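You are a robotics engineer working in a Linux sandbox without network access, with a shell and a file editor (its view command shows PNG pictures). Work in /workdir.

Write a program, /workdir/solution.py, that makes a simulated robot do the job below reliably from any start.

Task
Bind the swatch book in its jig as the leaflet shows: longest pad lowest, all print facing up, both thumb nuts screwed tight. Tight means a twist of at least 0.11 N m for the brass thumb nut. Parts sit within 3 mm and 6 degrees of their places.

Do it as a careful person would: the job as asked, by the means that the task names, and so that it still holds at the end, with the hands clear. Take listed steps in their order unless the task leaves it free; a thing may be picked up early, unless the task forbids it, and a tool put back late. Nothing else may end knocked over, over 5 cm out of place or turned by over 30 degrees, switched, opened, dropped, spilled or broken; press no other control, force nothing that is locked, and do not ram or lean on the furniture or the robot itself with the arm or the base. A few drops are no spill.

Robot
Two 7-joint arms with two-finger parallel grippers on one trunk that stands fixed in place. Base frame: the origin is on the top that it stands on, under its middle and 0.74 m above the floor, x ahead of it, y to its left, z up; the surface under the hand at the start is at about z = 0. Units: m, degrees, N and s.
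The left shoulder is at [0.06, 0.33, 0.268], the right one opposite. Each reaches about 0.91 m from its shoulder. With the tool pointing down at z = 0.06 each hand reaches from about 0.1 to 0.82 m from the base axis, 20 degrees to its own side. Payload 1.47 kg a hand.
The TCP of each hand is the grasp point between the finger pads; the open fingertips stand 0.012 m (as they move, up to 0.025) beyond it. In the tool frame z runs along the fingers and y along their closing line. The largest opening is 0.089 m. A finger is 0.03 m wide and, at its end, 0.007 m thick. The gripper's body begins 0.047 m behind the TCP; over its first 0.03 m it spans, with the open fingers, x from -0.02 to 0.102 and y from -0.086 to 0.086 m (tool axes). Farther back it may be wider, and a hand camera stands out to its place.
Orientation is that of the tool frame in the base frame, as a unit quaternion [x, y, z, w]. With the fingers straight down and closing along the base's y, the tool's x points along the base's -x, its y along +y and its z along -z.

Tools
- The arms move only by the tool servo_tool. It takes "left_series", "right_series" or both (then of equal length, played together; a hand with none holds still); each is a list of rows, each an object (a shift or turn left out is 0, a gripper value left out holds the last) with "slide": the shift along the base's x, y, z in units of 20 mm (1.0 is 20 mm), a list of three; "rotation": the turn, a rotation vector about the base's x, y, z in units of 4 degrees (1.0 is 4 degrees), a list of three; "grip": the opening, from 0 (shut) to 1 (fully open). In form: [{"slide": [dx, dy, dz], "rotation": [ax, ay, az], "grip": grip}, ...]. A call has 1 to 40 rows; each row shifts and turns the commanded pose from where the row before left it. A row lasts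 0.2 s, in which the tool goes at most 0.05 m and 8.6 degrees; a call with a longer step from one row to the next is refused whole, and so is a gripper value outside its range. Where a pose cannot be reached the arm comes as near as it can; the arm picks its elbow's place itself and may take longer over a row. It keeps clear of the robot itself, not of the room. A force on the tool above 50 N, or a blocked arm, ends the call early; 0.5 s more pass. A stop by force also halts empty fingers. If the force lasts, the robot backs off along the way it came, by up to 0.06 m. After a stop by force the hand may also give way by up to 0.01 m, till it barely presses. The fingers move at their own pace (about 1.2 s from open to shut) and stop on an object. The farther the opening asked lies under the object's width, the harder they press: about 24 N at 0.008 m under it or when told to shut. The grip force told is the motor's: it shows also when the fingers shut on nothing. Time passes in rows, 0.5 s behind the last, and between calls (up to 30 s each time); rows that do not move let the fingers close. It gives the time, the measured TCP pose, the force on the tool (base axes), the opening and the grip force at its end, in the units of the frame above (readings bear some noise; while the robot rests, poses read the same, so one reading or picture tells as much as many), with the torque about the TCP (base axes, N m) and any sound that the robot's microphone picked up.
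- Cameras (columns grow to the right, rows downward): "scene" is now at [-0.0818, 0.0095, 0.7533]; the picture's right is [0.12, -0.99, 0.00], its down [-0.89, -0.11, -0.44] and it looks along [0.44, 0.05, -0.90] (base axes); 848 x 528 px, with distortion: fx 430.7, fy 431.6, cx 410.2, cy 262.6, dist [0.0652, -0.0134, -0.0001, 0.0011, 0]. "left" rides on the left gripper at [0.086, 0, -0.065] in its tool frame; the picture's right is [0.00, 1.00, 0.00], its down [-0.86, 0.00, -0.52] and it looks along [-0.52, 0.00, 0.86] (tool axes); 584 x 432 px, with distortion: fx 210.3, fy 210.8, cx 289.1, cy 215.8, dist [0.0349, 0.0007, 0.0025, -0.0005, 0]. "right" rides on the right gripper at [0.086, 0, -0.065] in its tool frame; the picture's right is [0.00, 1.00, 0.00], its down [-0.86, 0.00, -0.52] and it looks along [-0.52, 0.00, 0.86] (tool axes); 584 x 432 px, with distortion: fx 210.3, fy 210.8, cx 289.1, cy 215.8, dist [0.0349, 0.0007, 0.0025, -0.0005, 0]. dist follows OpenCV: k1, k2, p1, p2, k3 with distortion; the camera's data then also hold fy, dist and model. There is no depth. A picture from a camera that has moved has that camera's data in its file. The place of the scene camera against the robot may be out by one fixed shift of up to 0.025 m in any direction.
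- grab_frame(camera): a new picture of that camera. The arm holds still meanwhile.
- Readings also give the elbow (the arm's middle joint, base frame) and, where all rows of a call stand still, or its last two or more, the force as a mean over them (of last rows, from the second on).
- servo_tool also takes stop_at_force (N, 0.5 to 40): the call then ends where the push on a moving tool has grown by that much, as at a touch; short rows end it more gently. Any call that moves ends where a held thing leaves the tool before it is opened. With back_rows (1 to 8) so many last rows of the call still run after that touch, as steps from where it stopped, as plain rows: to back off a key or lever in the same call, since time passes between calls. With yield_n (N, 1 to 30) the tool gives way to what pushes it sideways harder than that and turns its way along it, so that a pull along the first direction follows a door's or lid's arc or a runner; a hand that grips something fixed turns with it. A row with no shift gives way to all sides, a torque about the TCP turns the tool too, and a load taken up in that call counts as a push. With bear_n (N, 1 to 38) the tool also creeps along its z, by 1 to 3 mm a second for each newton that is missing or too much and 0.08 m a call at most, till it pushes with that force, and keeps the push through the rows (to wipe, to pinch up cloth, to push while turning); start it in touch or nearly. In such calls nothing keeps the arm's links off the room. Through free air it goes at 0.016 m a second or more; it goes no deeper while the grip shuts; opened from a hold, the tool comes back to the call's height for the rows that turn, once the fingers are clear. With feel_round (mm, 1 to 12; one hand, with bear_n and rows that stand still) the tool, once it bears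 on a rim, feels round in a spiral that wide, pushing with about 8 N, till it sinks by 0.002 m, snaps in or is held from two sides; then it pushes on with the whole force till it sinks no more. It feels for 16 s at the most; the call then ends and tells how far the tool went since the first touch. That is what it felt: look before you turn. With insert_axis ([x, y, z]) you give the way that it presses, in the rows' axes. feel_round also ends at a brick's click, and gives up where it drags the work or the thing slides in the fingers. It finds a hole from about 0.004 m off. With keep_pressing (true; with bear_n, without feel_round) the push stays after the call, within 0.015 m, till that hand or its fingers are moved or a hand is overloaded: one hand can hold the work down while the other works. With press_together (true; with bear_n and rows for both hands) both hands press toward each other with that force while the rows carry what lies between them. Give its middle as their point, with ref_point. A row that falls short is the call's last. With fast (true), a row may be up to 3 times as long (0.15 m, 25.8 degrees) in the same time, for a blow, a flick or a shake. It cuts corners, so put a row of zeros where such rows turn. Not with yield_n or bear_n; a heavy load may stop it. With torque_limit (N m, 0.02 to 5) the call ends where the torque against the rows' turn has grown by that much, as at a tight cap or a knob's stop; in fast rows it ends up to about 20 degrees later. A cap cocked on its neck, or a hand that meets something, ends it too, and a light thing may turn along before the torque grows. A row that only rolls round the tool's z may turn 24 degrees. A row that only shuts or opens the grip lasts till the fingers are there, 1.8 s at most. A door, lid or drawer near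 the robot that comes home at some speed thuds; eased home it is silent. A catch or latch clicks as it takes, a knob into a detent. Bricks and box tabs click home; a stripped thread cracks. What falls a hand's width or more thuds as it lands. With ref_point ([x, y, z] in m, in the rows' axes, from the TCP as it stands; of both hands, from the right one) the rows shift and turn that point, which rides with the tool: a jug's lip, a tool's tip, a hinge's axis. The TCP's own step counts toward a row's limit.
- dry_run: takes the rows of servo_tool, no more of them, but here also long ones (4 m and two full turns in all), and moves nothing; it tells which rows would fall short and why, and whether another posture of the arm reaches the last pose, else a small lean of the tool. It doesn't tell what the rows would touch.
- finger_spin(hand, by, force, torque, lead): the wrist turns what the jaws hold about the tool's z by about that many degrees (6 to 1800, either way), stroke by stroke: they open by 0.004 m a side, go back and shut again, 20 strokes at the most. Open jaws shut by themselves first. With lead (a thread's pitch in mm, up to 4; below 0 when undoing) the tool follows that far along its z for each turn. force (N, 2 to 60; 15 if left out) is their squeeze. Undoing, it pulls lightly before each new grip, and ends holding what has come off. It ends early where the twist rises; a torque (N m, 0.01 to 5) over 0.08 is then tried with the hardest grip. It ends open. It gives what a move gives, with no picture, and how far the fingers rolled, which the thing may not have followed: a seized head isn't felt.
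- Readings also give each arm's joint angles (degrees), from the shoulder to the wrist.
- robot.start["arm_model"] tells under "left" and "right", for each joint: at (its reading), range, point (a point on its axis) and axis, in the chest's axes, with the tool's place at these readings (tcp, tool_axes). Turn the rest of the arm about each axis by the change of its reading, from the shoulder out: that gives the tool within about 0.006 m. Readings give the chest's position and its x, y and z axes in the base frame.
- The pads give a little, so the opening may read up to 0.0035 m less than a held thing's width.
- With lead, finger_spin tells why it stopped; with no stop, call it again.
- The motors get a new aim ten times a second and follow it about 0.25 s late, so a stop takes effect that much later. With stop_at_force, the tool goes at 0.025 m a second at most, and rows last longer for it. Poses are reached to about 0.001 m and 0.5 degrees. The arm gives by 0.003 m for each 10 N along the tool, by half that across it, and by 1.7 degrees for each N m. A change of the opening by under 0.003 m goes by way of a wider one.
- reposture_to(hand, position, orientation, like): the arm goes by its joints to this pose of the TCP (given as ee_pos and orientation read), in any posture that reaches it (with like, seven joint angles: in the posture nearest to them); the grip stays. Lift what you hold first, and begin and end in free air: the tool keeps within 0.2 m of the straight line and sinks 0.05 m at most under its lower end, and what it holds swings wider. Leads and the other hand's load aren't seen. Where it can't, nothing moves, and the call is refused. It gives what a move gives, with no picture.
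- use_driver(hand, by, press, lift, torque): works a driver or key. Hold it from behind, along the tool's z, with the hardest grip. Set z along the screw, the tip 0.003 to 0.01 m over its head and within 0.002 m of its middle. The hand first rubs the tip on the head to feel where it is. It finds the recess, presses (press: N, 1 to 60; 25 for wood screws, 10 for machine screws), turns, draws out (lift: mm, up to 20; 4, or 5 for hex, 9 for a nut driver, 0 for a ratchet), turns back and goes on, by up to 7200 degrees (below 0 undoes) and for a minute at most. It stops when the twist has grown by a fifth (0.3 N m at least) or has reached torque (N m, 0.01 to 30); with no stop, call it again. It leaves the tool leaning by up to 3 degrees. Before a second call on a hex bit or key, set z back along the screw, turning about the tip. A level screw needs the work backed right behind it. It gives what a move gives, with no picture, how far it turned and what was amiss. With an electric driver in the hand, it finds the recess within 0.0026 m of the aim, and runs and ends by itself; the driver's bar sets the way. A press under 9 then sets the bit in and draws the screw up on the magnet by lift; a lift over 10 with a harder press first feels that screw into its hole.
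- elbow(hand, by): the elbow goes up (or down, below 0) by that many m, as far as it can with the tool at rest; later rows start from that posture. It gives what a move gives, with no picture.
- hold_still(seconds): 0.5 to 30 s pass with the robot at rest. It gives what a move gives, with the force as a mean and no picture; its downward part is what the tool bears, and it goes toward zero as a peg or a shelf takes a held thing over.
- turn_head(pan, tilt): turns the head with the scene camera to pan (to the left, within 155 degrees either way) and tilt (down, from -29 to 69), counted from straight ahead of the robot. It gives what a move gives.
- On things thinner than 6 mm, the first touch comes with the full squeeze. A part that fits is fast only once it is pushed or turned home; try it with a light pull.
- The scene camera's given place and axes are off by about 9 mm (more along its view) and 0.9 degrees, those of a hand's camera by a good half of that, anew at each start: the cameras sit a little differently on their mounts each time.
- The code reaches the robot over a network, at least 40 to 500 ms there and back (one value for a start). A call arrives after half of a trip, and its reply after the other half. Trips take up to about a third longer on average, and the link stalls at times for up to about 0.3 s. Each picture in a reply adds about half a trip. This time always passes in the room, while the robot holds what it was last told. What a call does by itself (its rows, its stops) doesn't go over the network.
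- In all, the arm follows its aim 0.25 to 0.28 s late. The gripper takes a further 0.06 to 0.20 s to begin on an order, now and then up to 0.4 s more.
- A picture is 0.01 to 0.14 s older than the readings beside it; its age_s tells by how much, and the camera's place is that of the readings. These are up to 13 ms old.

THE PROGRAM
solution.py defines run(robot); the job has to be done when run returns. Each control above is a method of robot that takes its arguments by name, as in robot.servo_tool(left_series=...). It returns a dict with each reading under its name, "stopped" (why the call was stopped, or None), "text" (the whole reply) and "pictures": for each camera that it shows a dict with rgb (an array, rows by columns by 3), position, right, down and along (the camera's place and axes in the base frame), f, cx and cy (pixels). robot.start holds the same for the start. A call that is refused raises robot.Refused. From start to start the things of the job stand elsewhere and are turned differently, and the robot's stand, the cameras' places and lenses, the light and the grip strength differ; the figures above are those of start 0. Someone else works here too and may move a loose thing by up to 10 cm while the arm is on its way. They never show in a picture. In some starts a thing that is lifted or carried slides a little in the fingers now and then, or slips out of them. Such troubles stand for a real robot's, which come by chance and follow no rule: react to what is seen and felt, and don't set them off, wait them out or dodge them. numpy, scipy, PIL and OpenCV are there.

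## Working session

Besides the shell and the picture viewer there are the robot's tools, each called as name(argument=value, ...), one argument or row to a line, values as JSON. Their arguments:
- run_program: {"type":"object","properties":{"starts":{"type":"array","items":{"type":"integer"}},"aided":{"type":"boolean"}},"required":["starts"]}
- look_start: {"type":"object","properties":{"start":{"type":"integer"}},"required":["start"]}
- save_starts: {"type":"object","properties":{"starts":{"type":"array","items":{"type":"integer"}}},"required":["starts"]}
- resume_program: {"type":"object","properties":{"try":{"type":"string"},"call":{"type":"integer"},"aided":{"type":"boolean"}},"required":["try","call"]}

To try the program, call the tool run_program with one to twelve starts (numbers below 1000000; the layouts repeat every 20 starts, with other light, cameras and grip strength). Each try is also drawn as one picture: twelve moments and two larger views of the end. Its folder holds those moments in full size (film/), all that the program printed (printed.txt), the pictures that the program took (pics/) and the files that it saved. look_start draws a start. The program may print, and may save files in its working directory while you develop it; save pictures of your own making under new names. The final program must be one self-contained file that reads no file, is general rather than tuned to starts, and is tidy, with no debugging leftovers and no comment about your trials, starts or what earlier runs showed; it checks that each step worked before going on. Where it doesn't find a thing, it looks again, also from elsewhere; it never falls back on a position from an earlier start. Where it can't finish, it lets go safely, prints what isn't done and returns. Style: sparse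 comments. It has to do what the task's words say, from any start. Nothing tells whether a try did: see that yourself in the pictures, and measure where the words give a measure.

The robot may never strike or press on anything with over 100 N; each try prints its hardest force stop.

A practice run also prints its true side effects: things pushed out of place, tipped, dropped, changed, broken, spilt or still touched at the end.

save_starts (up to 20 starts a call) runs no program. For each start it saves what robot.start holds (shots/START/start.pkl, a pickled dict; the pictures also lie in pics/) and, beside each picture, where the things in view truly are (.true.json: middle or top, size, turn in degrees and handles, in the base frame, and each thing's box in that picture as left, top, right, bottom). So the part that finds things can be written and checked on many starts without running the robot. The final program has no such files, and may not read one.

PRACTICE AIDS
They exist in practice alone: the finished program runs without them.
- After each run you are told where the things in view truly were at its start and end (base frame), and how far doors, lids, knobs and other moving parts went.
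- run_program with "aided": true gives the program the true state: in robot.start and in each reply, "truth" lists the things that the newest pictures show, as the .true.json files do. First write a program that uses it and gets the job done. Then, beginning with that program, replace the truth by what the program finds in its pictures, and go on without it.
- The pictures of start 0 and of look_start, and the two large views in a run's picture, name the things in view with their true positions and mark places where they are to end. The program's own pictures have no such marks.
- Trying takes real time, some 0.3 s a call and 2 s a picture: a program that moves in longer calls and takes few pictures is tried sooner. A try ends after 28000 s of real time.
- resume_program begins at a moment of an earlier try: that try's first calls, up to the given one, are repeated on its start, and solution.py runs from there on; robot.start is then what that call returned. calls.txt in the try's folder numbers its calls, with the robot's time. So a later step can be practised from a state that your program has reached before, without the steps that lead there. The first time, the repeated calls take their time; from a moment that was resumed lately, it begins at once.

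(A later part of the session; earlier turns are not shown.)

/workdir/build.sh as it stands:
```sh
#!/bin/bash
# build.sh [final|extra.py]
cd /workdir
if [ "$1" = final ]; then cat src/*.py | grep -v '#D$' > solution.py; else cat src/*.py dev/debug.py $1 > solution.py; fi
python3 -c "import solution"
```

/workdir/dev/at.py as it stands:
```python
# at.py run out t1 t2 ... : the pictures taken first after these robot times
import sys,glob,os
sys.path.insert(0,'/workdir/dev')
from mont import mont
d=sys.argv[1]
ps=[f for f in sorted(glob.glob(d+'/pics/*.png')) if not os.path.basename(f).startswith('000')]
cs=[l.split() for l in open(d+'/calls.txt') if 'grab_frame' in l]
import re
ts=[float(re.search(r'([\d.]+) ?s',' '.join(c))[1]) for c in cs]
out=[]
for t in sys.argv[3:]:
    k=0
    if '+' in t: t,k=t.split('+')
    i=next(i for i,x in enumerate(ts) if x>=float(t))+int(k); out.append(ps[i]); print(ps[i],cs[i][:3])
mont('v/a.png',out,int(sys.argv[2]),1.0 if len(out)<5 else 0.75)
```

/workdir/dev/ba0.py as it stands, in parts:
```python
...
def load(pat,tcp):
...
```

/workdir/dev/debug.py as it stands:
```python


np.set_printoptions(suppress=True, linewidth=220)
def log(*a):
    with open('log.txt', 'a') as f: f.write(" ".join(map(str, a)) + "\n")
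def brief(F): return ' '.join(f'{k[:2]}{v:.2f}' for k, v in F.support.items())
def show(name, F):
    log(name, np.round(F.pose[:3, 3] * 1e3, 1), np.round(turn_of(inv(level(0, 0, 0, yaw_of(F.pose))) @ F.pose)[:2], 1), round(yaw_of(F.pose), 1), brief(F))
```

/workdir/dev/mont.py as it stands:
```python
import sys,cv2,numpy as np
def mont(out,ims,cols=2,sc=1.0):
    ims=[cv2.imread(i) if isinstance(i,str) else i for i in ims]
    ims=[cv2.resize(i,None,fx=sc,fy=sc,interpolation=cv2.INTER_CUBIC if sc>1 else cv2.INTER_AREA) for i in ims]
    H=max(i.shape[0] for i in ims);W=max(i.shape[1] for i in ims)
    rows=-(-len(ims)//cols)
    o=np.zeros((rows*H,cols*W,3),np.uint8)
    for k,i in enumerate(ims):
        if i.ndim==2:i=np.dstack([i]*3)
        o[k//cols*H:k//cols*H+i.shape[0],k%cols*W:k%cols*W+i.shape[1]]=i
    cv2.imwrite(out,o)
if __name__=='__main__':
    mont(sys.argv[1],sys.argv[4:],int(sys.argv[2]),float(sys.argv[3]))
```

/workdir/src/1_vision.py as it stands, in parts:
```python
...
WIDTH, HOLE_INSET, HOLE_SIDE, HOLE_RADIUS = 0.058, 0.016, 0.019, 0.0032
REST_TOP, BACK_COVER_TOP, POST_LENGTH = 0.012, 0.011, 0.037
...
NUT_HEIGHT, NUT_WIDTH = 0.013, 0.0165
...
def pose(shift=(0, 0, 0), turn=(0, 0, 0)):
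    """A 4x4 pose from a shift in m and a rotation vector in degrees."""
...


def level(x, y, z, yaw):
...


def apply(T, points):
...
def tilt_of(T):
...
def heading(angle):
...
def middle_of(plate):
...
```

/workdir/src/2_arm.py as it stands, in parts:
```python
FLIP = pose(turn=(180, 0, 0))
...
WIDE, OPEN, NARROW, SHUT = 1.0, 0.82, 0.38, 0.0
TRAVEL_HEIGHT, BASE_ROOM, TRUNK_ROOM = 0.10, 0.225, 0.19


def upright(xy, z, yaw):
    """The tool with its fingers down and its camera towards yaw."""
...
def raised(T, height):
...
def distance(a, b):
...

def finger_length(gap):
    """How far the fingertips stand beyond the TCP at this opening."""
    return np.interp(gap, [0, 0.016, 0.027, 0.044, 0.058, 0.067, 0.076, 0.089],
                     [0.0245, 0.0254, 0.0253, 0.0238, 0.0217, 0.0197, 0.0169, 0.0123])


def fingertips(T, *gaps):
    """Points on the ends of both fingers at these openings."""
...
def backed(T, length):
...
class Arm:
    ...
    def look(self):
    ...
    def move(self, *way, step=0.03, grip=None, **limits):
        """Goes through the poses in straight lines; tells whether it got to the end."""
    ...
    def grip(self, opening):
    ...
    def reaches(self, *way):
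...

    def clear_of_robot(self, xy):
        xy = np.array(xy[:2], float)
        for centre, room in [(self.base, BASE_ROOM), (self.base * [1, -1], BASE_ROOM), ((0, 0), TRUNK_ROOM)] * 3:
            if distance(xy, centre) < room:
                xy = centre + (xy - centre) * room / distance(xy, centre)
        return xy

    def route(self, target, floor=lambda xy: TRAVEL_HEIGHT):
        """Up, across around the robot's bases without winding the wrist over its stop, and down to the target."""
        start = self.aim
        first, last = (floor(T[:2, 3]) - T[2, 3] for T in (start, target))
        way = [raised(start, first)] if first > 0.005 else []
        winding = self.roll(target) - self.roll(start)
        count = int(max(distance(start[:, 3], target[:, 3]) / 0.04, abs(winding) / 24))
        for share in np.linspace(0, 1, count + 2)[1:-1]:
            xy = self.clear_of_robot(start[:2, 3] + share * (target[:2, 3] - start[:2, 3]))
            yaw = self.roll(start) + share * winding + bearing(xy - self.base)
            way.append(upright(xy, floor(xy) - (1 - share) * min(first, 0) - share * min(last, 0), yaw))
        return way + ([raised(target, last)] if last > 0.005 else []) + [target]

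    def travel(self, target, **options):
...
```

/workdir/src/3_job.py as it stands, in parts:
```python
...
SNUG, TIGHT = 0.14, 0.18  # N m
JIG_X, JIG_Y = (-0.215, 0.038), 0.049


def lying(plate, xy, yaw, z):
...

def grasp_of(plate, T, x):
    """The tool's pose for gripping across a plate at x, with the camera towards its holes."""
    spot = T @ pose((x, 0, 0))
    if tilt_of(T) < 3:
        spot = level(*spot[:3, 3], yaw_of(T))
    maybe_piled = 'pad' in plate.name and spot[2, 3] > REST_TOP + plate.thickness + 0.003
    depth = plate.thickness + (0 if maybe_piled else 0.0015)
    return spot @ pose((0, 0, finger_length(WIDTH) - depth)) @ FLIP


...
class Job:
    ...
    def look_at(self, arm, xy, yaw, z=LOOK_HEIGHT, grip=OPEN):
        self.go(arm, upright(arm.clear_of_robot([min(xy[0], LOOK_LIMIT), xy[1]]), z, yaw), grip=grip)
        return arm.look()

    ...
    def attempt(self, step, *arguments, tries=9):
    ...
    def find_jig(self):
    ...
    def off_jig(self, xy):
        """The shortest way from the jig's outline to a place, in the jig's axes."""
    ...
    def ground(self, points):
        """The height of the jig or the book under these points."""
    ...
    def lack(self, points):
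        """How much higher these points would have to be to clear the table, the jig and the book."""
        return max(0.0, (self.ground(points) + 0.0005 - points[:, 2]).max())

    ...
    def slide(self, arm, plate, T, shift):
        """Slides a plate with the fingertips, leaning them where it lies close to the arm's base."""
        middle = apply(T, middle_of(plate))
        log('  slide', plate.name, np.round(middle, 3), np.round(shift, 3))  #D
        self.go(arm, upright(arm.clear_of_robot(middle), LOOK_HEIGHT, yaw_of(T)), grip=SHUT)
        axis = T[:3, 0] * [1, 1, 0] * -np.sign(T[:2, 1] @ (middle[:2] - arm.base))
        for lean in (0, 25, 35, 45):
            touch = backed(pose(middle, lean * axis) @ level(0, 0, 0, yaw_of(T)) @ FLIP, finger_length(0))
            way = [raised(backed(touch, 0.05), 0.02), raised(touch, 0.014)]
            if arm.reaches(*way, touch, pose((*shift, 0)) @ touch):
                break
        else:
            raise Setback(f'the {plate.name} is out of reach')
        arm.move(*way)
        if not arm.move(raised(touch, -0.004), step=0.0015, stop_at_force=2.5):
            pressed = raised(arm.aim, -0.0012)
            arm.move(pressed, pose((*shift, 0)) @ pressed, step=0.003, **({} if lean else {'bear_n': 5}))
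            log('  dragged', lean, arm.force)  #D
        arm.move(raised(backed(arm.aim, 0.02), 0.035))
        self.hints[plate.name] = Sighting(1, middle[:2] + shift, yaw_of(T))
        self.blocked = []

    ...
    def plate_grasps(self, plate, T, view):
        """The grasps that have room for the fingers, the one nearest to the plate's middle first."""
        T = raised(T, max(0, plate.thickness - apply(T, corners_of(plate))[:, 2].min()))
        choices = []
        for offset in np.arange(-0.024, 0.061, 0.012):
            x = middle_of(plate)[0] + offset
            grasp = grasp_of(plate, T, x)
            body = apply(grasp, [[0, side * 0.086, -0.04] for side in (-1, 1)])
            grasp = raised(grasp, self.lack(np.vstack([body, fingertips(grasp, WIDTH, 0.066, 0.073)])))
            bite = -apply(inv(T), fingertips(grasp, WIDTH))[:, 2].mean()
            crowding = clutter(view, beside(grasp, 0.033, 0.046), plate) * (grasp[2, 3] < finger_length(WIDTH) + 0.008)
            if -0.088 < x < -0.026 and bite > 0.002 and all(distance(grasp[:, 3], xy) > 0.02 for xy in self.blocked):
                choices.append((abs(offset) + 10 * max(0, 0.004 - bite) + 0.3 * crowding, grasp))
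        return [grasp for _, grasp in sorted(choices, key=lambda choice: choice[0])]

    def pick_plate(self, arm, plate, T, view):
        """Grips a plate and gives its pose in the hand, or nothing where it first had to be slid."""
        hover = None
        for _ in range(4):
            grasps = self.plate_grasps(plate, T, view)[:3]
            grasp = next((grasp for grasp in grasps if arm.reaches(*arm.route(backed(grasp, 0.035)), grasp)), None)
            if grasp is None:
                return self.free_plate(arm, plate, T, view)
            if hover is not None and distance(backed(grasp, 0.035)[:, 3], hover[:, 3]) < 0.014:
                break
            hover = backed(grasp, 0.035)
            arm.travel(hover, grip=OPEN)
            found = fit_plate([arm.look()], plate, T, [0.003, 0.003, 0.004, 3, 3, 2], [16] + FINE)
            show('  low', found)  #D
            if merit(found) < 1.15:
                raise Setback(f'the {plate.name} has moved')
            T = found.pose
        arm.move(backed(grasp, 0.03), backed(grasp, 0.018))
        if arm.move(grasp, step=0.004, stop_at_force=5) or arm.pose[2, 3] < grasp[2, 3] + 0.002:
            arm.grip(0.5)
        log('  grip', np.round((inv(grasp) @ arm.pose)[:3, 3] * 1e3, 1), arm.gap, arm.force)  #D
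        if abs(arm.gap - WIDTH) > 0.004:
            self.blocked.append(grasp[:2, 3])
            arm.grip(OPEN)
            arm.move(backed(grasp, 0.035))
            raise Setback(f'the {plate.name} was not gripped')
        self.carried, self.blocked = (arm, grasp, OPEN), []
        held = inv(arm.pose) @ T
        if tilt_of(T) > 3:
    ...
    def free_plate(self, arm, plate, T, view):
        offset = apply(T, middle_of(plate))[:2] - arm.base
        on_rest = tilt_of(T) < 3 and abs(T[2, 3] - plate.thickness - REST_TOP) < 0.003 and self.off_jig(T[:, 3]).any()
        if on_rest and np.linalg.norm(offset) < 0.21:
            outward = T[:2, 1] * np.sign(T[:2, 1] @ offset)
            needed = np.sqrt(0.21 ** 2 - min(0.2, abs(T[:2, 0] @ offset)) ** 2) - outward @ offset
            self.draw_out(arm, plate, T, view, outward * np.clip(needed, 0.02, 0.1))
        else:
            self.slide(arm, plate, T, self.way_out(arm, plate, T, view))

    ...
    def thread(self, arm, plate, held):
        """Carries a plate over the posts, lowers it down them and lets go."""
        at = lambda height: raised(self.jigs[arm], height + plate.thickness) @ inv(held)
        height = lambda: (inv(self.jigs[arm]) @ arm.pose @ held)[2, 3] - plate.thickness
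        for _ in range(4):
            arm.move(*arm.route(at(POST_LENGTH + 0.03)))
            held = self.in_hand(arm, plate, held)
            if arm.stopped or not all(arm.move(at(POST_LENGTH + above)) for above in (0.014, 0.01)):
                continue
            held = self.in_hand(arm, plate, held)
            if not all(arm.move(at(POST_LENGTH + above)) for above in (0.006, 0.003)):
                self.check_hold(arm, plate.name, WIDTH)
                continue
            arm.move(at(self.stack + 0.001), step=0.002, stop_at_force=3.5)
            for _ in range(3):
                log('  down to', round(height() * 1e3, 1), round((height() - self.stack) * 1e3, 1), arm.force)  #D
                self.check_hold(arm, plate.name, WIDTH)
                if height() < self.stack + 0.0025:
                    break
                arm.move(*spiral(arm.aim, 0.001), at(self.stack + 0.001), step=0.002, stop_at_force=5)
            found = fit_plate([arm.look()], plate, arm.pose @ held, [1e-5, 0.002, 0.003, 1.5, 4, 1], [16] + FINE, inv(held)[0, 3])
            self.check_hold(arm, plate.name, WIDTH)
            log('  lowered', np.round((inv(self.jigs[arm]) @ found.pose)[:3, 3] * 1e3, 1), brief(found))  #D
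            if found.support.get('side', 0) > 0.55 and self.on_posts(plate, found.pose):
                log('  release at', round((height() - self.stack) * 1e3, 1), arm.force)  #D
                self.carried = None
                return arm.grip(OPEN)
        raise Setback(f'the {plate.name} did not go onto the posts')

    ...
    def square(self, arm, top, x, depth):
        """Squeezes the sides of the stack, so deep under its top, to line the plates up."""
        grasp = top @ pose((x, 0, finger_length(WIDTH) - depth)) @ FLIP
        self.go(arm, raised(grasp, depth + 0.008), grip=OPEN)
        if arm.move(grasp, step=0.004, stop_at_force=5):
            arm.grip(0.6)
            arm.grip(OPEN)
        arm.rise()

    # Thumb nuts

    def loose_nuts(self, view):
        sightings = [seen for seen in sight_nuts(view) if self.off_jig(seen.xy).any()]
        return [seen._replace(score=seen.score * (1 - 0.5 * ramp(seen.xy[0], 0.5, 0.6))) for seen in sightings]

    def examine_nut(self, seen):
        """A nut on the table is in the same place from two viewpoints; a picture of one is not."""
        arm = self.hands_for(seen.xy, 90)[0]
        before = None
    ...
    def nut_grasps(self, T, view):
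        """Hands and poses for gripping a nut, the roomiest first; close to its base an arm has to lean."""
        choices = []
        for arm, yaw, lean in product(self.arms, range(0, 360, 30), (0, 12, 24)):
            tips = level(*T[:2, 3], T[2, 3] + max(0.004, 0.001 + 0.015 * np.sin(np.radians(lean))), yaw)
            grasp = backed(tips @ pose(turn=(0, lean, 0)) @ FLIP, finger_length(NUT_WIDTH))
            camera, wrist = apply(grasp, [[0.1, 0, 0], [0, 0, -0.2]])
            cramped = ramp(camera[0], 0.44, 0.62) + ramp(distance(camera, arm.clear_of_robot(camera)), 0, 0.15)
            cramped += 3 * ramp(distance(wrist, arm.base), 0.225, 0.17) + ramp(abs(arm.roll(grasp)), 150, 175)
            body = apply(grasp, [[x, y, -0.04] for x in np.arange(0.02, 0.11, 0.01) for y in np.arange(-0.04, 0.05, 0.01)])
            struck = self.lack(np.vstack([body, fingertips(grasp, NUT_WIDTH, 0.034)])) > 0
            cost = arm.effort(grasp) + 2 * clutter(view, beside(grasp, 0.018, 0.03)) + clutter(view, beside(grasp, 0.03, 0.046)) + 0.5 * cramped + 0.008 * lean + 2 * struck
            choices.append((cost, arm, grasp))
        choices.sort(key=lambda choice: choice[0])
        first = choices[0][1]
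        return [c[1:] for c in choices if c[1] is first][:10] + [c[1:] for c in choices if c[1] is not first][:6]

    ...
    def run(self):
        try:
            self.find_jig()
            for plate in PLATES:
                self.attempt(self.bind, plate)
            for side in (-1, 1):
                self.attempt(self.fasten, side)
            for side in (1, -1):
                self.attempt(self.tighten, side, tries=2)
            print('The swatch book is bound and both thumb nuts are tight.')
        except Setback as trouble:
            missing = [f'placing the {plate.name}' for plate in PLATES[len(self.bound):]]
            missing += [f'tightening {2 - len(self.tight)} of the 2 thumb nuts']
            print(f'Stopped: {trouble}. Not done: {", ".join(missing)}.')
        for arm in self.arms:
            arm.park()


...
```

```bash
cd /workdir; python3 - <<'E'
import pickle,numpy as np
L=pickle.load(open('dev/layouts.pkl','rb'))
print(type(L))
k=list(L)[0] if isinstance(L,dict) else 0
print(L[k])
E
ls shots; ls shots/9 shots/9/pics
```

```text
<class 'dict'>
{'back cover': (0.31, 0.07, -90.0), 'blue': (0.421, 0.391, -99.0), 'nut1': (0.304, 0.303, -125.0), 'nut2': (0.464, -0.026, -40.0), 'card rest': (0.332, 0.406, -99.0), 'cover board carton': (0.7, 0.51, -88.0), 'cover rest': (0.428, 0.129, -90.0), 'front cover': (0.428, 0.129, -90.0), 'green': (0.244, 0.421, -99.0), 'leaflet': (0.663, 0.054, -87.0), 'orange': (0.332, 0.406, -99.0), 'pink': (0.159, -0.243, -71.0), 'purple': (0.244, -0.213, -71.0), 'yellow': (0.329, -0.184, -71.0)}
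0
1
10
11
12
13
14
15
16
17
18
19
2
3
4
5
6
7
8
9
shots/9:
pics
start.pkl

shots/9/pics:
000_left.json
000_left.png
000_left.true.json
000_right.json
000_right.png
000_right.true.json
000_scene.json
000_scene.png
000_scene.true.json
```

```bash
cd /workdir; python3 dev/at.py runs/023_start9 2 312 312+1 312+2 312+3
```

```text
runs/023_start9/pics/293_left.png ['257', '314.7', 's']
runs/023_start9/pics/295_left.png ['259', '316.4', 's']
runs/023_start9/pics/309_left.png ['272', '334.6', 's']
runs/023_start9/pics/311_left.png ['274', '337.3', 's']
```

View /workdir/v/a.png

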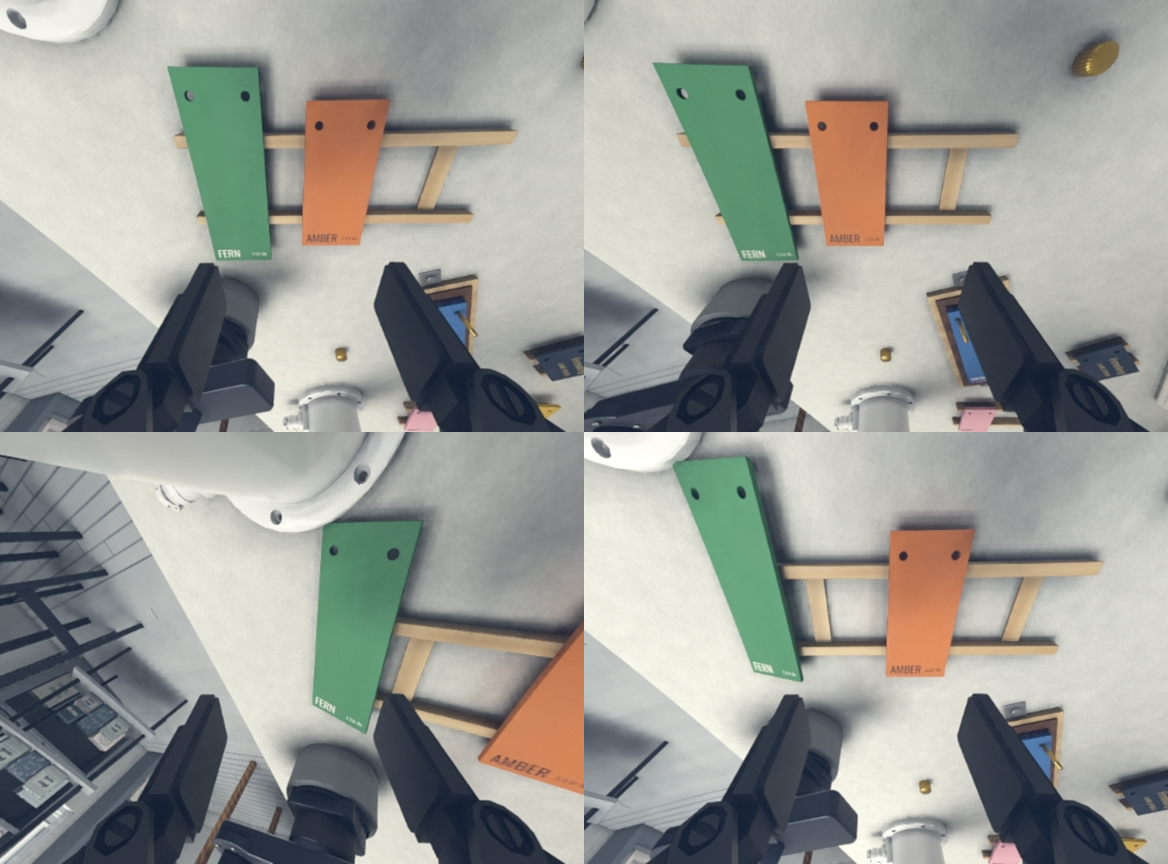

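```bash
cd /workdir; cat dev/e3.py; cut -c1-160 runs/024_start0/log.txt | tail -50
```

```text
def truth_of(robot, side, word):
    t = robot.grab_frame(camera=side).get('truth') or []
    t = t['things'] if isinstance(t, dict) and 'things' in t else t
    return [(x['centre'], x['yaw'], x['tilt']) for x in t if word in x['name']]
def run(robot):
    job=Job(robot); a=job.arms[1]
    job.look_at(a,(0.329,-0.184),109); a.look(); a.look()
    def exact(T):
        for _ in range(5):
            a.move(T,step=0.004)
            if abs(a.pose[2,3]-T[2,3])<0.0003: break
    def test(word,top,depths,g=0.5):
        for d in depths:
            a.rise(0.07); c,y,t=truth_of(robot,'right',word)[0]
            T=upright(c,top+finger_length(WIDTH)-d*1e-3,y+180)
            a.move(raised(T,0.012)); exact(T); z0=a.pose[2,3]; f0=a.force[2]
            a.grip(g); print(word,g,'depth',round((top+finger_length(WIDTH)-z0)*1e3,1),'f0',f0,'gap',a.gap,'dz',round((a.pose[2,3]-z0)*1e3,1),a.force)
            a.grip(OPEN)
    test('yellow',0.0165,(5,4,3,2,1))
    test('yellow',0.0165,(4,3,2),0.6)
    # tip height on the table
    a.move(upright((0.33,-0.06),0.08,90))
    for g in (0.82,0.75,0.7,0.65,0.5):
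        a.grip(g); a.move(upright((0.33,-0.06),finger_length(a.gap)+0.008,90))
        a.move(upright((0.33,-0.06),finger_length(a.gap)-0.006,90),step=0.0005,stop_at_force=3)
        print('touch',a.gap,round(a.pose[2,3]*1e3,1),round(finger_length(a.gap)*1e3,1),a.force); a.rise(0.04)
    a.grip(OPEN)
    job.look_at(a,(0.428,0.129),90)
    T=upright((0.428,0.129),0.015+finger_length(WIDTH)-0.006,90)
    a.move(raised(T,0.02)); exact(T); a.grip(0.5); a.travel(upright((0.39,-0.08),0.003+finger_length(WIDTH)-0.001,90)); a.grip(OPEN)
    test('front cover',0.003,(2.5,3,4,5,6,7))
    test('front cover',0.003,(3,4,5,6),0.6)
    right 99.9 [ 0.3301 -0.0599  0.028 ] [-0.9 -1.5  5.5] ['stopped in row 5 (right hand): the force on the tool changed by as much as was asked; the commanded 
    right 105.4 [ 0.3307 -0.0591  0.0303] [ 0.  -1.7  3.4] ['stopped in row 4 (right hand): the force on the tool changed by as much as was asked; the commanded
    right 110.8 [ 0.3304 -0.0598  0.0312] [ 0.3 -0.3  2. ] ['stopped in row 2 (right hand): the force on the tool changed by as much as was asked; the commanded
    right 116.5 [ 0.331  -0.0595  0.0322] [-0.3 -0.2  2.8] ['stopped in row 5 (right hand): the force on the tool changed by as much as was asked; the commanded
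    right 121.8 [ 0.3308 -0.0597  0.0347] [-0.2  0.5 -0.1] ['stopped in row 4 (right hand): the force on the tool changed by as much as was asked; the commanded
    SHORT right [ 0.392 -0.082  0.07 ] [-0.0024 -0.0007 -0.0044] [14.0, 6.3, 22.4, 140.4, -3.8, 33.9, -49.5]
```

```bash
cd /workdir; cut -c1-160 runs/024_start0/printed.txt | head -40
```

```text
yellow 0.5 depth 5.5 f0 1.0 gap 0.058 dz 1.1 [0.1 0.7 0.6]
yellow 0.5 depth 4.2 f0 1.7 gap 0.0581 dz 0.2 [-0.5  0.6 -0.5]
yellow 0.5 depth 2.5 f0 -0.4 gap 0.0456 dz 3.9 [-0.8 -2.  10.2]
yellow 0.5 depth 2.0 f0 -0.4 gap 0.0447 dz 3.6 [-0.4 -0.2  6.9]
yellow 0.5 depth 1.3 f0 -0.1 gap 0.0443 dz 3.0 [-0.4  1.5  7.5]
yellow 0.6 depth 4.3 f0 0.8 gap 0.0579 dz 0.0 [-0.7 -0.3 -0.1]
yellow 0.6 depth 3.1 f0 -0.3 gap 0.0582 dz 0.2 [0.3 0.1 1. ]
yellow 0.6 depth 1.9 f0 -0.1 gap 0.0541 dz 2.0 [-2.7 -0.9  5.1]
touch 0.0733 28.0 17.7 [-0.9 -1.5  5.5]
touch 0.0667 30.3 19.8 [ 0.  -1.7  3.4]
touch 0.0625 31.2 20.7 [ 0.3 -0.3  2. ]
touch 0.0583 32.2 21.6 [-0.3 -0.2  2.8]
touch 0.044 34.7 23.8 [-0.2  0.5 -0.1]
front cover 0.5 depth 2.8 f0 -0.3 gap 0.0577 dz 0.4 [ 0.  -0.7  0.5]
front cover 0.5 depth 3.4 f0 -0.4 gap 0.0448 dz 4.9 [ 1.9 -1.8  7. ]
front cover 0.5 depth 3.5 f0 0.2 gap 0.0581 dz 0.8 [1.3 0.2 2.2]
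front cover 0.5 depth 5.2 f0 1.0 gap 0.058 dz 2.3 [ 0.9 -0.3  4.9]
front cover 0.5 depth 5.3 f0 -0.7 gap 0.0581 dz 2.4 [-0.4 -1.   5.3]
front cover 0.5 depth 6.7 f0 2.6 gap 0.0581 dz 3.5 [-2.5 -1.4 12.6]
front cover 0.6 depth 3.2 f0 0.0 gap 0.058 dz 0.3 [-0.2 -0.5 -0.7]
front cover 0.6 depth 4.1 f0 -0.5 gap 0.0581 dz 1.1 [ 1.2 -0.8  2.2]
front cover 0.6 depth 4.6 f0 0.7 gap 0.058 dz 1.5 [0.9 1.1 4. ]
front cover 0.6 depth 6.2 f0 -0.2 gap 0.0577 dz 3.2 [1.  0.3 5.8]
```

```bash
cd /workdir; python3 - <<'E'
import re
def sub(path, pairs):
    s=open(path).read()
    for a,b in pairs:
        assert s.count(a)>=1,(a)
        s=s.replace(a,b)
    open(path,'w').write(s)
sub('src/2_arm.py',[
("TRAVEL_HEIGHT, BASE_ROOM, TRUNK_ROOM = 0.10, 0.225, 0.19\n",
 "TRAVEL_HEIGHT = 0.10\nKEEP_OUT = [((0.06, 0.33), 0.225), ((0.06, -0.33), 0.225), ((0, 0), 0.19)]\nNUDGES = np.array([length * heading(angle) for length in np.arange(0, 0.35, 0.003) for angle in range(-90, 91, 10)])\n"),
("""def finger_length(gap):""","""def clear_of_robot(xy):
    \"\"\"The nearest place that is not too close to the arms' bases or the trunk for a hand that points down.\"\"\"
    spots = np.asarray(xy[:2]) + NUDGES
    free = np.all([np.linalg.norm(spots - centre, axis=1) >= room for centre, room in KEEP_OUT], axis=0)
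    return spots[free.argmax()]


def finger_length(gap):"""),
("""    def clear_of_robot(self, xy):
        xy = np.array(xy[:2], float)
        for centre, room in [(self.base, BASE_ROOM), (self.base * [1, -1], BASE_ROOM), ((0, 0), TRUNK_ROOM)] * 3:
            if distance(xy, centre) < room:
                xy = centre + (xy - centre) * room / distance(xy, centre)
        return xy

""",""),
("self.clear_of_robot","clear_of_robot"),
])
sub('src/3_job.py',[
("arm.clear_of_robot","clear_of_robot"),
("""    maybe_piled = 'pad' in plate.name and spot[2, 3] > REST_TOP + plate.thickness + 0.003
    depth = plate.thickness + (0 if maybe_piled else 0.0015)
    return spot @ pose((0, 0, finger_length(WIDTH) - depth)) @ FLIP
""","""    return spot @ pose((0, 0, finger_length(WIDTH) - BITE)) @ FLIP
"""),
("def grasp_of(plate, T, x):","def grasp_of(T, x):"),
("grasp_of(plate, T, x)","grasp_of(T, x)"),
("JIG_X, JIG_Y = (-0.215, 0.038), 0.049\n","JIG_X, JIG_Y = (-0.215, 0.038), 0.049\nBITE, GIVE = 0.006, 0.0025  # how far the fingertips go below a plate's top, and may press on what is under it\n"),
("        return max(0.0, (self.ground(points) + 0.0005 - points[:, 2]).max())","        return (self.ground(points) - points[:, 2]).max()"),
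("""            grasp = raised(grasp, self.lack(np.vstack([body, fingertips(grasp, WIDTH, 0.066, 0.073)])))
""","""            grasp = raised(grasp, max(0, self.lack(body) + 0.001, self.lack(fingertips(grasp, WIDTH, 0.066, 0.073)) - GIVE))
"""),
("bite > 0.002 and","bite > 0.0045 and"),
("10 * max(0, 0.004 - bite)","10 * (BITE - bite)"),
("struck = self.lack(np.vstack([body, fingertips(grasp, NUT_WIDTH, 0.034)])) > 0\n","struck = self.lack(np.vstack([body, fingertips(grasp, NUT_WIDTH, 0.034)])) > -0.0005\n"),
("""        if arm.move(grasp, step=0.004, stop_at_force=5) or arm.pose[2, 3] < grasp[2, 3] + 0.002:
            arm.grip(0.5)
""","""        if arm.move(grasp, step=0.004, stop_at_force=5) and arm.pose[2, 3] > grasp[2, 3] + 0.0008:
            arm.move(grasp, stop_at_force=5)
        if arm.pose[2, 3] < grasp[2, 3] + 0.0025:
            arm.grip(0.5)
"""),
("""        offset = apply(T, middle_of(plate))[:2] - arm.base
        on_rest = tilt_of(T) < 3 and abs(T[2, 3] - plate.thickness - REST_TOP) < 0.003 and self.off_jig(T[:, 3]).any()
""","""        middle = apply(T, middle_of(plate))
        offset = middle[:2] - arm.base
        on_rest = tilt_of(T) < 8 and middle[2] - plate.thickness > REST_TOP - 0.005 and self.off_jig(middle).any()
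"""),
("""        for _ in range(4):
            arm.move(*arm.route(at(POST_LENGTH + 0.03)))""","""        landing = self.stack + BITE - plate.thickness - 0.0005
        for _ in range(4):
            arm.move(*arm.route(at(POST_LENGTH + 0.03)))"""),
("at(self.stack + 0.001)","at(landing)"),
("if height() < self.stack + 0.0025:","if height() < landing + 0.0015:"),
("""            for side in (-1, 1):
                self.attempt(self.fasten, side)
""","""            self.attempt(self.square_book)
            for side in (-1, 1):
                self.attempt(self.fasten, side)
"""),
("""    # Thumb nuts
""","""    def square_book(self):
        arm = next((arm for arm in self.arms if not arm.parked), self.arms[0])
        self.square(arm, raised(self.jigs[arm], self.stack), -0.05, self.stack - 0.001)

    # Thumb nuts
"""),
])
s=open('dev/chaos.py').read().replace('arm.clear_of_robot','clear_of_robot'); open('dev/chaos.py','w').write(s)
E
./build.sh; grep -n "BASE_ROOM\|TRUNK_ROOM" src/*.py dev/*.py
```

```text
dev/v1_debug.py:337:TRAVEL_HEIGHT, BASE_ROOM, TRUNK_ROOM = 0.10, 0.225, 0.19
dev/v1_debug.py:445:        for centre, room in [(self.base, BASE_ROOM), (self.base * [1, -1], BASE_ROOM), ((0, 0), TRUNK_ROOM)] * 3:
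```

run_program(
  starts=[9,12,15,17],
)

```text
start 9: the program ran to its end; ended at 718 s after 301 calls; force stops 0; side effects: none; picture: runs/025_start9/film.png
truly, at the start (base frame, m): purple card pad middle [0.309, -0.459, 0.014], turned -106.0 degrees; blue card pad middle [0.269, 0.086, 0.014], turned -110.0 degrees; green card pad middle [0.099, 0.148, 0.014], turned -110.0 degrees; yellow card pad middle [0.395, -0.484, 0.014], turned -106.0 degrees; orange card pad middle [0.184, 0.117, 0.014], turned -110.0 degrees; pink card pad middle [0.222, -0.434, 0.014], turned -106.0 degrees; front cover middle [0.425, -0.269, 0.014], turned -68.0 degrees; brass thumb nut middle [0.168, -0.167, 0.007], turned -80.0 degrees; brass thumb nut middle [0.366, 0.141, 0.007], turned 113.0 degrees; cover rest middle [0.425, -0.269, 0.006], turned -68.0 degrees; cover board carton middle [0.65, 0.26, 0.045], turned -88.0 degrees; leaflet middle [0.606, -0.231, 0.133], turned -86.0 degrees; back cover middle [0.26, -0.18, 0.028], turned -90.0 degrees; card rest middle [0.184, 0.117, 0.006], turned -110.0 degrees; card rest middle [0.309, -0.459, 0.006], turned -106.0 degrees
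truly, at the end (base frame, m): purple card pad middle [0.259, -0.176, 0.013], turned -90.0 degrees; blue card pad middle [0.259, -0.167, 0.018], turned -90.0 degrees; green card pad middle [0.259, -0.158, 0.022], turned -90.0 degrees; yellow card pad middle [0.259, -0.148, 0.027], turned -90.0 degrees; orange card pad middle [0.259, -0.138, 0.031], turned -90.0 degrees; pink card pad middle [0.259, -0.129, 0.036], turned -90.0 degrees; front cover middle [0.259, -0.119, 0.039], turned -90.0 degrees; brass thumb nut middle [0.279, -0.09, 0.047], turned -11.0 degrees; brass thumb nut middle [0.241, -0.091, 0.047], turned 117.0 degrees; card rest middle [0.309, -0.459, 0.006], turned -106.0 degrees
The swatch book is bound and both thumb nuts are tight.

start 12: the program ran to its end; ended at 745 s after 284 calls; force stops 0; side effects: none; picture: runs/025_start12/film.png
truly, at the start (base frame, m): purple card pad middle [0.326, -0.351, 0.014], turned -103.0 degrees; blue card pad middle [0.435, 0.281, 0.014], turned -109.0 degrees; green card pad middle [0.264, 0.339, 0.014], turned -109.0 degrees; yellow card pad middle [0.414, -0.371, 0.014], turned -103.0 degrees; orange card pad middle [0.349, 0.31, 0.014], turned -109.0 degrees; pink card pad middle [0.238, -0.331, 0.014], turned -103.0 degrees; front cover middle [0.465, -0.044, 0.014], turned -96.0 degrees; brass thumb nut middle [0.168, -0.007, 0.007], turned 71.0 degrees; brass thumb nut middle [0.393, -0.041, 0.007], turned -22.0 degrees; leaflet middle [0.63, -0.09, 0.133], turned -93.0 degrees; cover rest middle [0.465, -0.044, 0.006], turned -96.0 degrees; card rest middle [0.349, 0.31, 0.006], turned -109.0 degrees; back cover middle [0.31, -0.03, 0.028], turned -90.0 degrees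; card rest middle [0.326, -0.351, 0.006], turned -103.0 degrees; cover board carton middle [0.7, 0.41, 0.045], turned -88.0 degrees
truly, at the end (base frame, m): purple card pad middle [0.31, -0.027, 0.013], turned -90.0 degrees; blue card pad middle [0.31, -0.018, 0.018], turned -90.0 degrees; green card pad middle [0.31, -0.008, 0.022], turned -90.0 degrees; yellow card pad middle [0.31, 0.002, 0.027], turned -90.0 degrees; orange card pad middle [0.31, 0.011, 0.031], turned -90.0 degrees; pink card pad middle [0.31, 0.021, 0.036], turned -90.0 degrees; front cover middle [0.31, 0.03, 0.039], turned -90.0 degrees; brass thumb nut middle [0.29, 0.059, 0.047], turned 139.0 degrees; brass thumb nut middle [0.328, 0.059, 0.047], turned -109.0 degrees; card rest middle [0.326, -0.351, 0.006], turned -103.0 degrees
The swatch book is bound and both thumb nuts are tight.

start 15: the program ran to its end; ended at 910 s after 423 calls; force stops 0; side effects: none; picture: runs/025_start15/film.png
truly, at the start (base frame, m): purple card pad middle [0.255, -0.207, 0.014], turned -69.0 degrees; blue card pad middle [0.44, 0.38, 0.014], turned -85.0 degrees; green card pad middle [0.261, 0.364, 0.014], turned -85.0 degrees; yellow card pad middle [0.339, -0.174, 0.014], turned -69.0 degrees; orange card pad middle [0.35, 0.372, 0.014], turned -85.0 degrees; pink card pad middle [0.171, -0.24, 0.014], turned -69.0 degrees; front cover middle [0.376, 0.103, 0.014], turned -94.0 degrees; brass thumb nut middle [0.334, 0.221, 0.007], turned 179.0 degrees; brass thumb nut middle [0.18, 0.193, 0.007], turned 109.0 degrees; leaflet middle [0.603, 0.047, 0.133], turned -94.0 degrees; card rest middle [0.35, 0.372, 0.006], turned -85.0 degrees; cover rest middle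 [0.376, 0.103, 0.006], turned -94.0 degrees; cover board carton middle [0.65, 0.51, 0.045], turned -88.0 degrees; back cover middle [0.26, 0.07, 0.028], turned -90.0 degrees; card rest middle [0.255, -0.207, 0.006], turned -69.0 degrees
truly, at the end (base frame, m): purple card pad middle [0.261, 0.074, 0.013], turned -90.0 degrees; blue card pad middle [0.26, 0.083, 0.018], turned -90.0 degrees; green card pad middle [0.261, 0.093, 0.022], turned -90.0 degrees; yellow card pad middle [0.261, 0.102, 0.027], turned -90.0 degrees; orange card pad middle [0.261, 0.111, 0.031], turned -89.0 degrees; pink card pad middle [0.261, 0.121, 0.036], turned -89.0 degrees; front cover middle [0.261, 0.131, 0.039], turned -89.0 degrees; brass thumb nut middle [0.279, 0.16, 0.047], turned -104.0 degrees; brass thumb nut middle [0.197, 0.182, 0.008], turned 106.0 degrees; card rest middle [0.35, 0.372, 0.006], turned -85.0 degrees
Setback: the thumb nut slipped out of the fingers
Setback: the thumb nut was not found
Stopped: the thumb nut was not found. Not done: tightening 2 of the 2 thumb nuts.

start 17: the program ran to its end; ended at 809 s after 304 calls; force stops 0; side effects: none; picture: runs/025_start17/film.png
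truly, at the start (base frame, m): purple card pad middle [0.285, -0.298, 0.014], turned -97.0 degrees; blue card pad middle [0.478, 0.273, 0.014], turned -110.0 degrees; green card pad middle [0.309, 0.336, 0.014], turned -110.0 degrees; yellow card pad middle [0.374, -0.308, 0.014], turned -97.0 degrees; orange card pad middle [0.394, 0.305, 0.014], turned -110.0 degrees; pink card pad middle [0.196, -0.287, 0.014], turned -97.0 degrees; front cover middle [0.466, 0.013, 0.014], turned -74.0 degrees; brass thumb nut middle [0.164, 0.162, 0.007], turned 98.0 degrees; brass thumb nut middle [0.476, 0.126, 0.007], turned 139.0 degrees; card rest middle [0.394, 0.305, 0.006], turned -110.0 degrees; back cover middle [0.31, 0.02, 0.028], turned -90.0 degrees; cover rest middle [0.466, 0.013, 0.006], turned -74.0 degrees; leaflet middle [0.65, -0.013, 0.133], turned -90.0 degrees; card rest middle [0.285, -0.298, 0.006], turned -97.0 degrees
truly, at the end (base frame, m): purple card pad middle [0.31, 0.024, 0.013], turned -89.0 degrees; blue card pad middle [0.31, 0.033, 0.018], turned -89.0 degrees; green card pad middle [0.31, 0.043, 0.022], turned -89.0 degrees; yellow card pad middle [0.31, 0.052, 0.027], turned -89.0 degrees; orange card pad middle [0.31, 0.062, 0.031], turned -90.0 degrees; pink card pad middle [0.31, 0.071, 0.036], turned -90.0 degrees; front cover middle [0.31, 0.081, 0.039], turned -90.0 degrees; brass thumb nut middle [0.291, 0.109, 0.047], turned 167.0 degrees; brass thumb nut middle [0.329, 0.11, 0.047], turned -39.0 degrees
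The swatch book is bound and both thumb nuts are tight.
```

```bash
cd /workdir; grep -n "nut" runs/025_start15/log.txt | cut -c1-150 | sed -n 1,60p | grep -v dry; tail -130 runs/025_start15/calls.txt | head -24 | cut -c1-160
```

```text
119:thumb nut lap 0 0.61 [0.332 0.226] 0
120:  nut? [333.4 222.5  -0. ] [-0.  0.] -0.0 nu0.95
121:  nut? [333.5 221.9   0. ] [-0. -0.] -0.0 nu1.00
122:  nut grasp left 0 0
123:  nut [333.6 221.5   0. ] [-0. -0.] -0.0 nu0.96
124:  nut [333.6 221.3   0. ] [-0. -0.] -0.0 nu1.00
125:  nut [333.4 221.4   0. ] [-0. -0.] -0.0 nu0.91
127:  nut depth [-0.66  0.05 -2.45] [-2.6  1.5  3.1]
128:  nut depth [-0.66  0.05 -2.45] [-2.6  1.5  3.1]
133:thumb nut lap 0 0.61 [0.332 0.226] 0
134:thumb nut lap 0 0.57 [0.178 0.2  ] 0
135:  nut? [179.8 194.7  -0. ] [-0. -0.] 0.0 nu1.00
136:  nut? [180.  194.3   0. ] [-0. -0.] -0.0 nu1.00
137:  nut grasp left -60 12
138:  nut [179.7 193.8   0. ] [-0.  0.] -0.0 nu1.00
139:  nut [179.6 194.1   0. ] [ 0. -0.] -0.0 nu1.00
140:  nut [179.9 193.9   0. ] [ 0. -0.] -0.0 nu1.00
142:SETBACK the thumb nut slipped out of the fingers
143:  nut gap [-0.03  0.15  7.57] nu0.36
144:thumb nut lap 0 1 [0.207 0.159] -35
145:  nut? [197.  183.8  -0. ] [-0.  0.] -0.0 nu0.60
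146:  nut? [196.7 183.8  -0. ] [0. 0.] 0.0 nu0.55
147:thumb nut lap 0 0.61 [0.332 0.226] 0
148:thumb nut lap 0 0.57 [0.178 0.2  ] 0
149:  nut? [196.4 183.5  -0. ] [-0.  0.] -0.0 nu0.65
150:  nut? [197.3 183.7  -0. ] [0. 0.] 0.0 nu0.50
151:thumb nut lap 0 0.41 [0.545 0.056] 0
152:  nut? [539.8  40.9   0. ] [-0.  0.] 0.0 nu0.59
153:  nut? [590.9 174.7   0. ] [0. 0.] 0.0 
154:  nut? [533.6  54.7  -0. ] [ 0. -0.] 0.0 nu0.25
155:thumb nut lap 1 0.66 [0.195 0.189] 0
156:  nut? [197.  183.9  -0. ] [-0.  0.] 0.0 nu0.55
157:thumb nut lap 1 0.4 [0.562 0.069] 0
158:  nut? [587.2 165.2  -0. ] [-0. -0.] -0.0 nu0.55
159:  nut? [593.3 141.8  -0. ] [ 0. -0.] -0.0 nu0.57
160:  nut? [589.5 135.1  -0. ] [-0. -0.] -0.0 nu0.58
161:  nut? [592.4 169.3  -0. ] [-0. -0.] -0.0 nu0.44
162:thumb nut lap 1 0.17 [0.629 0.187] 0
163:  nut? [589.7  97.4  -0. ] [ 0. -0.] 0.0 nu0.56
164:  nut? [540.8  43.2   0. ] [-0.  0.] -0.0 nu0.55
165:thumb nut lap 2 0.88 [0.257 0.208] 0
166:  nut? [196.6 183.7  -0. ] [0. 0.] 0.0 nu0.75
167:  nut? [196.5 183.5  -0. ] [-0. -0.] 0.0 nu0.50
168:thumb nut lap 2 0.65 [0.195 0.189] 0
169:  nut? [197.3 184.1  -0. ] [-0.  0.] 0.0 nu0.70
170:  nut? [196.3 183.3  -0. ] [0. 0.] 0.0 nu0.50
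171:thumb nut lap 2 0.4 [0.562 0.069] 0
172:  nut? [588.2 164.9  -0. ] [ 0. -0.] 0.0 nu0.63
173:  nut? [592.  143.7  -0. ] [-0. -0.] -0.0 nu0.54
174:thumb nut lap 2 0.17 [0.629 0.187] 0
175:  nut? [588.9  96.2  -0. ] [ 0. -0.] 0.0 nu0.60
176:  nut? [540.4  43.8   0. ] [0. 0.] 0.0 nu0.55
177:thumb nut lap 3 0.66 [0.195 0.189] 0
178:  nut? [196.6 183.6  -0. ] [-0.  0.] 0.0 nu0.65
179:  nut? [196.5 183.5  -0. ] [-0. -0.] 0.0 nu0.40
180:thumb nut lap 3 0.4 [0.562 0.069] 0
181:  nut? [587.7 164.1  -0. ] [ 0. -0.] -0.0 nu0.68
182:  nut? [593.2 143.   -0. ] [ 0. -0.] -0.0 nu0.54
183:  nut? [704.5 183.    0. ] [0. 0.] 0.0 
184:thumb nut lap 3 0.21 [0.613 0.111] 0
294 669.2 s dry_run
295 672.0 s servo_tool
296 672.5 s grab_frame
297 674.5 s servo_tool
298 679.7 s servo_tool
299 680.1 s grab_frame
300 682.0 s servo_tool
301 682.4 s grab_frame
302 684.0 s servo_tool
303 684.4 s grab_frame
304 687.7 s servo_tool
305 688.2 s grab_frame
306 690.5 s servo_tool
307 691.0 s grab_frame
308 693.4 s servo_tool
309 693.9 s grab_frame
310 696.9 s servo_tool
311 697.4 s grab_frame
312 699.2 s servo_tool
313 699.6 s grab_frame
314 702.3 s servo_tool
315 705.8 s reposture_to
316 706.3 s grab_frame
317 708.1 s reposture_to
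```

```bash
cd /workdir; sed -n 140,143p runs/025_start15/log.txt; sed -n 292,306p runs/025_start15/calls.txt; sed -n 270,292p runs/025_start15/calls.txt | tr '\n' ';'; python3 dev/at.py runs/025_start15 3 672 680 682 684 688 691
```

```text
  nut [179.9 193.9   0. ] [ 0. -0.] -0.0 nu1.00
    left 672.0 [0.2069 0.1586 0.1003] [0.3 0.9 0. ] ['stopped in row 10 (left hand): the held thing left the tool; the commanded pose is now the measured one']
SETBACK the thumb nut slipped out of the fingers
  nut gap [-0.03  0.15  7.57] nu0.36
292 666.7 s grab_frame
293 668.7 s servo_tool
294 669.2 s dry_run
295 672.0 s servo_tool
296 672.5 s grab_frame
297 674.5 s servo_tool
298 679.7 s servo_tool
299 680.1 s grab_frame
300 682.0 s servo_tool
301 682.4 s grab_frame
302 684.0 s servo_tool
303 684.4 s grab_frame
304 687.7 s servo_tool
305 688.2 s grab_frame
306 690.5 s servo_tool
270 486.1 s servo_tool;271 487.5 s servo_tool;272 490.1 s servo_tool;273 541.3 s finger_spin;274 542.8 s servo_tool;275 603.5 s finger_spin;276 604.8 s servo_tool;277 639.9 s finger_spin;278 641.4 s servo_tool;279 646.5 s servo_tool;280 646.9 s grab_frame;281 649.1 s servo_tool;282 649.6 s grab_frame;283 651.3 s servo_tool;284 651.7 s grab_frame;285 652.5 s dry_run;286 657.8 s servo_tool;287 661.4 s servo_tool;288 661.8 s grab_frame;289 663.9 s servo_tool;290 664.3 s grab_frame;291 666.3 s servo_tool;292 666.7 s grab_frame;runs/025_start15/pics/340_left.png ['296', '672.5', 's']
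runs/025_start15/pics/344_left.png ['299', '680.1', 's']
runs/025_start15/pics/346_left.png ['301', '682.4', 's']
runs/025_start15/pics/348_left.png ['303', '684.4', 's']
runs/025_start15/pics/350_left.png ['305', '688.2', 's']
runs/025_start15/pics/352_left.png ['307', '691.0', 's']
```

View /workdir/v/a.png

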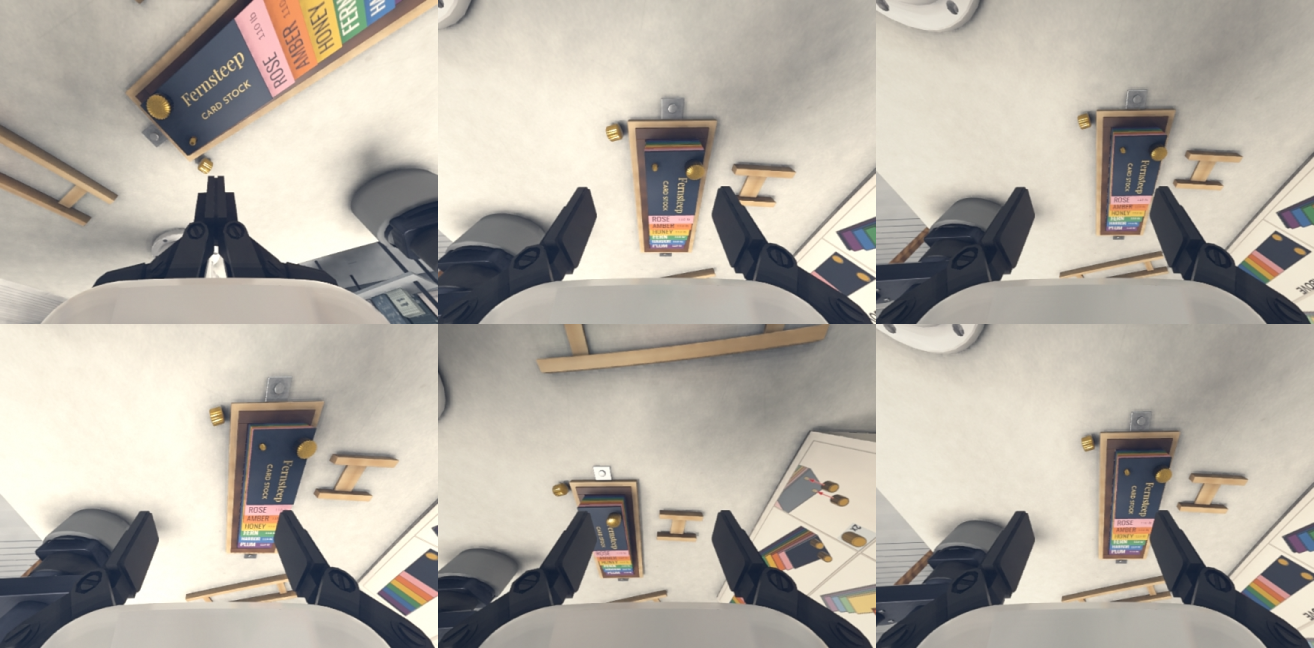

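```bash
cd /workdir; cat > dev/n1.py <<'E'

def things(robot, side, word):
    t = robot.grab_frame(camera=side).get('truth') or []
    t = t['things'] if isinstance(t, dict) and 'things' in t else t
    return [x for x in t if word in x['name']]
def run(robot):
    job=Job(robot); job.find_jig(); a=job.arms[1]
    xy=np.array([0.464,-0.026]); yaw=90
    for n in range(4):
        job.look_at(a,xy,yaw,0.12,WIDE)
        t=min(things(robot,'right','nut'),key=lambda x:distance(x['centre'],xy)); xy=np.array(t['centre'][:2]); print({k:v for k,v in t.items() if k not in('box',)})
        for back,z,y in ((0,0.13,90),(0.06,0.12,90),(0.07,0.09,90),(0.07,0.09,0),(-0.02,0.08,yaw)):
            job.look_at(a,xy-back*heading(y),y,z,WIDE)
        g=upright(xy+0.007*heading(yaw),0.0025+finger_length(NUT_WIDTH),yaw)
        a.travel(backed(g,0.06),grip=NARROW); a.move(backed(g,0.02)); a.look(); a.move(g,step=0.004,stop_at_force=5); a.grip(SHUT); print('gap',a.gap)
        yaw=45; xy=np.array([0.40,-0.08])
        tips=level(*xy,0.001+0.015*np.sin(np.radians(65)),yaw)
        at=lambda lean,up: raised(backed(tips@pose(turn=(0,-lean,0))@FLIP,finger_length(NUT_WIDTH)),up)
        way=a.route(at(0,0.03),lambda xy:0.06)+[at(30,0.02),at(65,0.015)]
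        print('reach',a.reaches(*way,at(65,0)))
        a.move(*way); a.look(); a.move(at(65,0),step=0.003,stop_at_force=4); print(a.stopped,a.force,np.round((a.pose-at(65,0))[:3,3]*1e3,1),a.joints)
        robot.grab_frame(camera='scene')
        a.grip(NARROW); a.move(at(65,0.03),at(0,0.06))
E
./build.sh dev/n1.py
```

```text
(no output)
```

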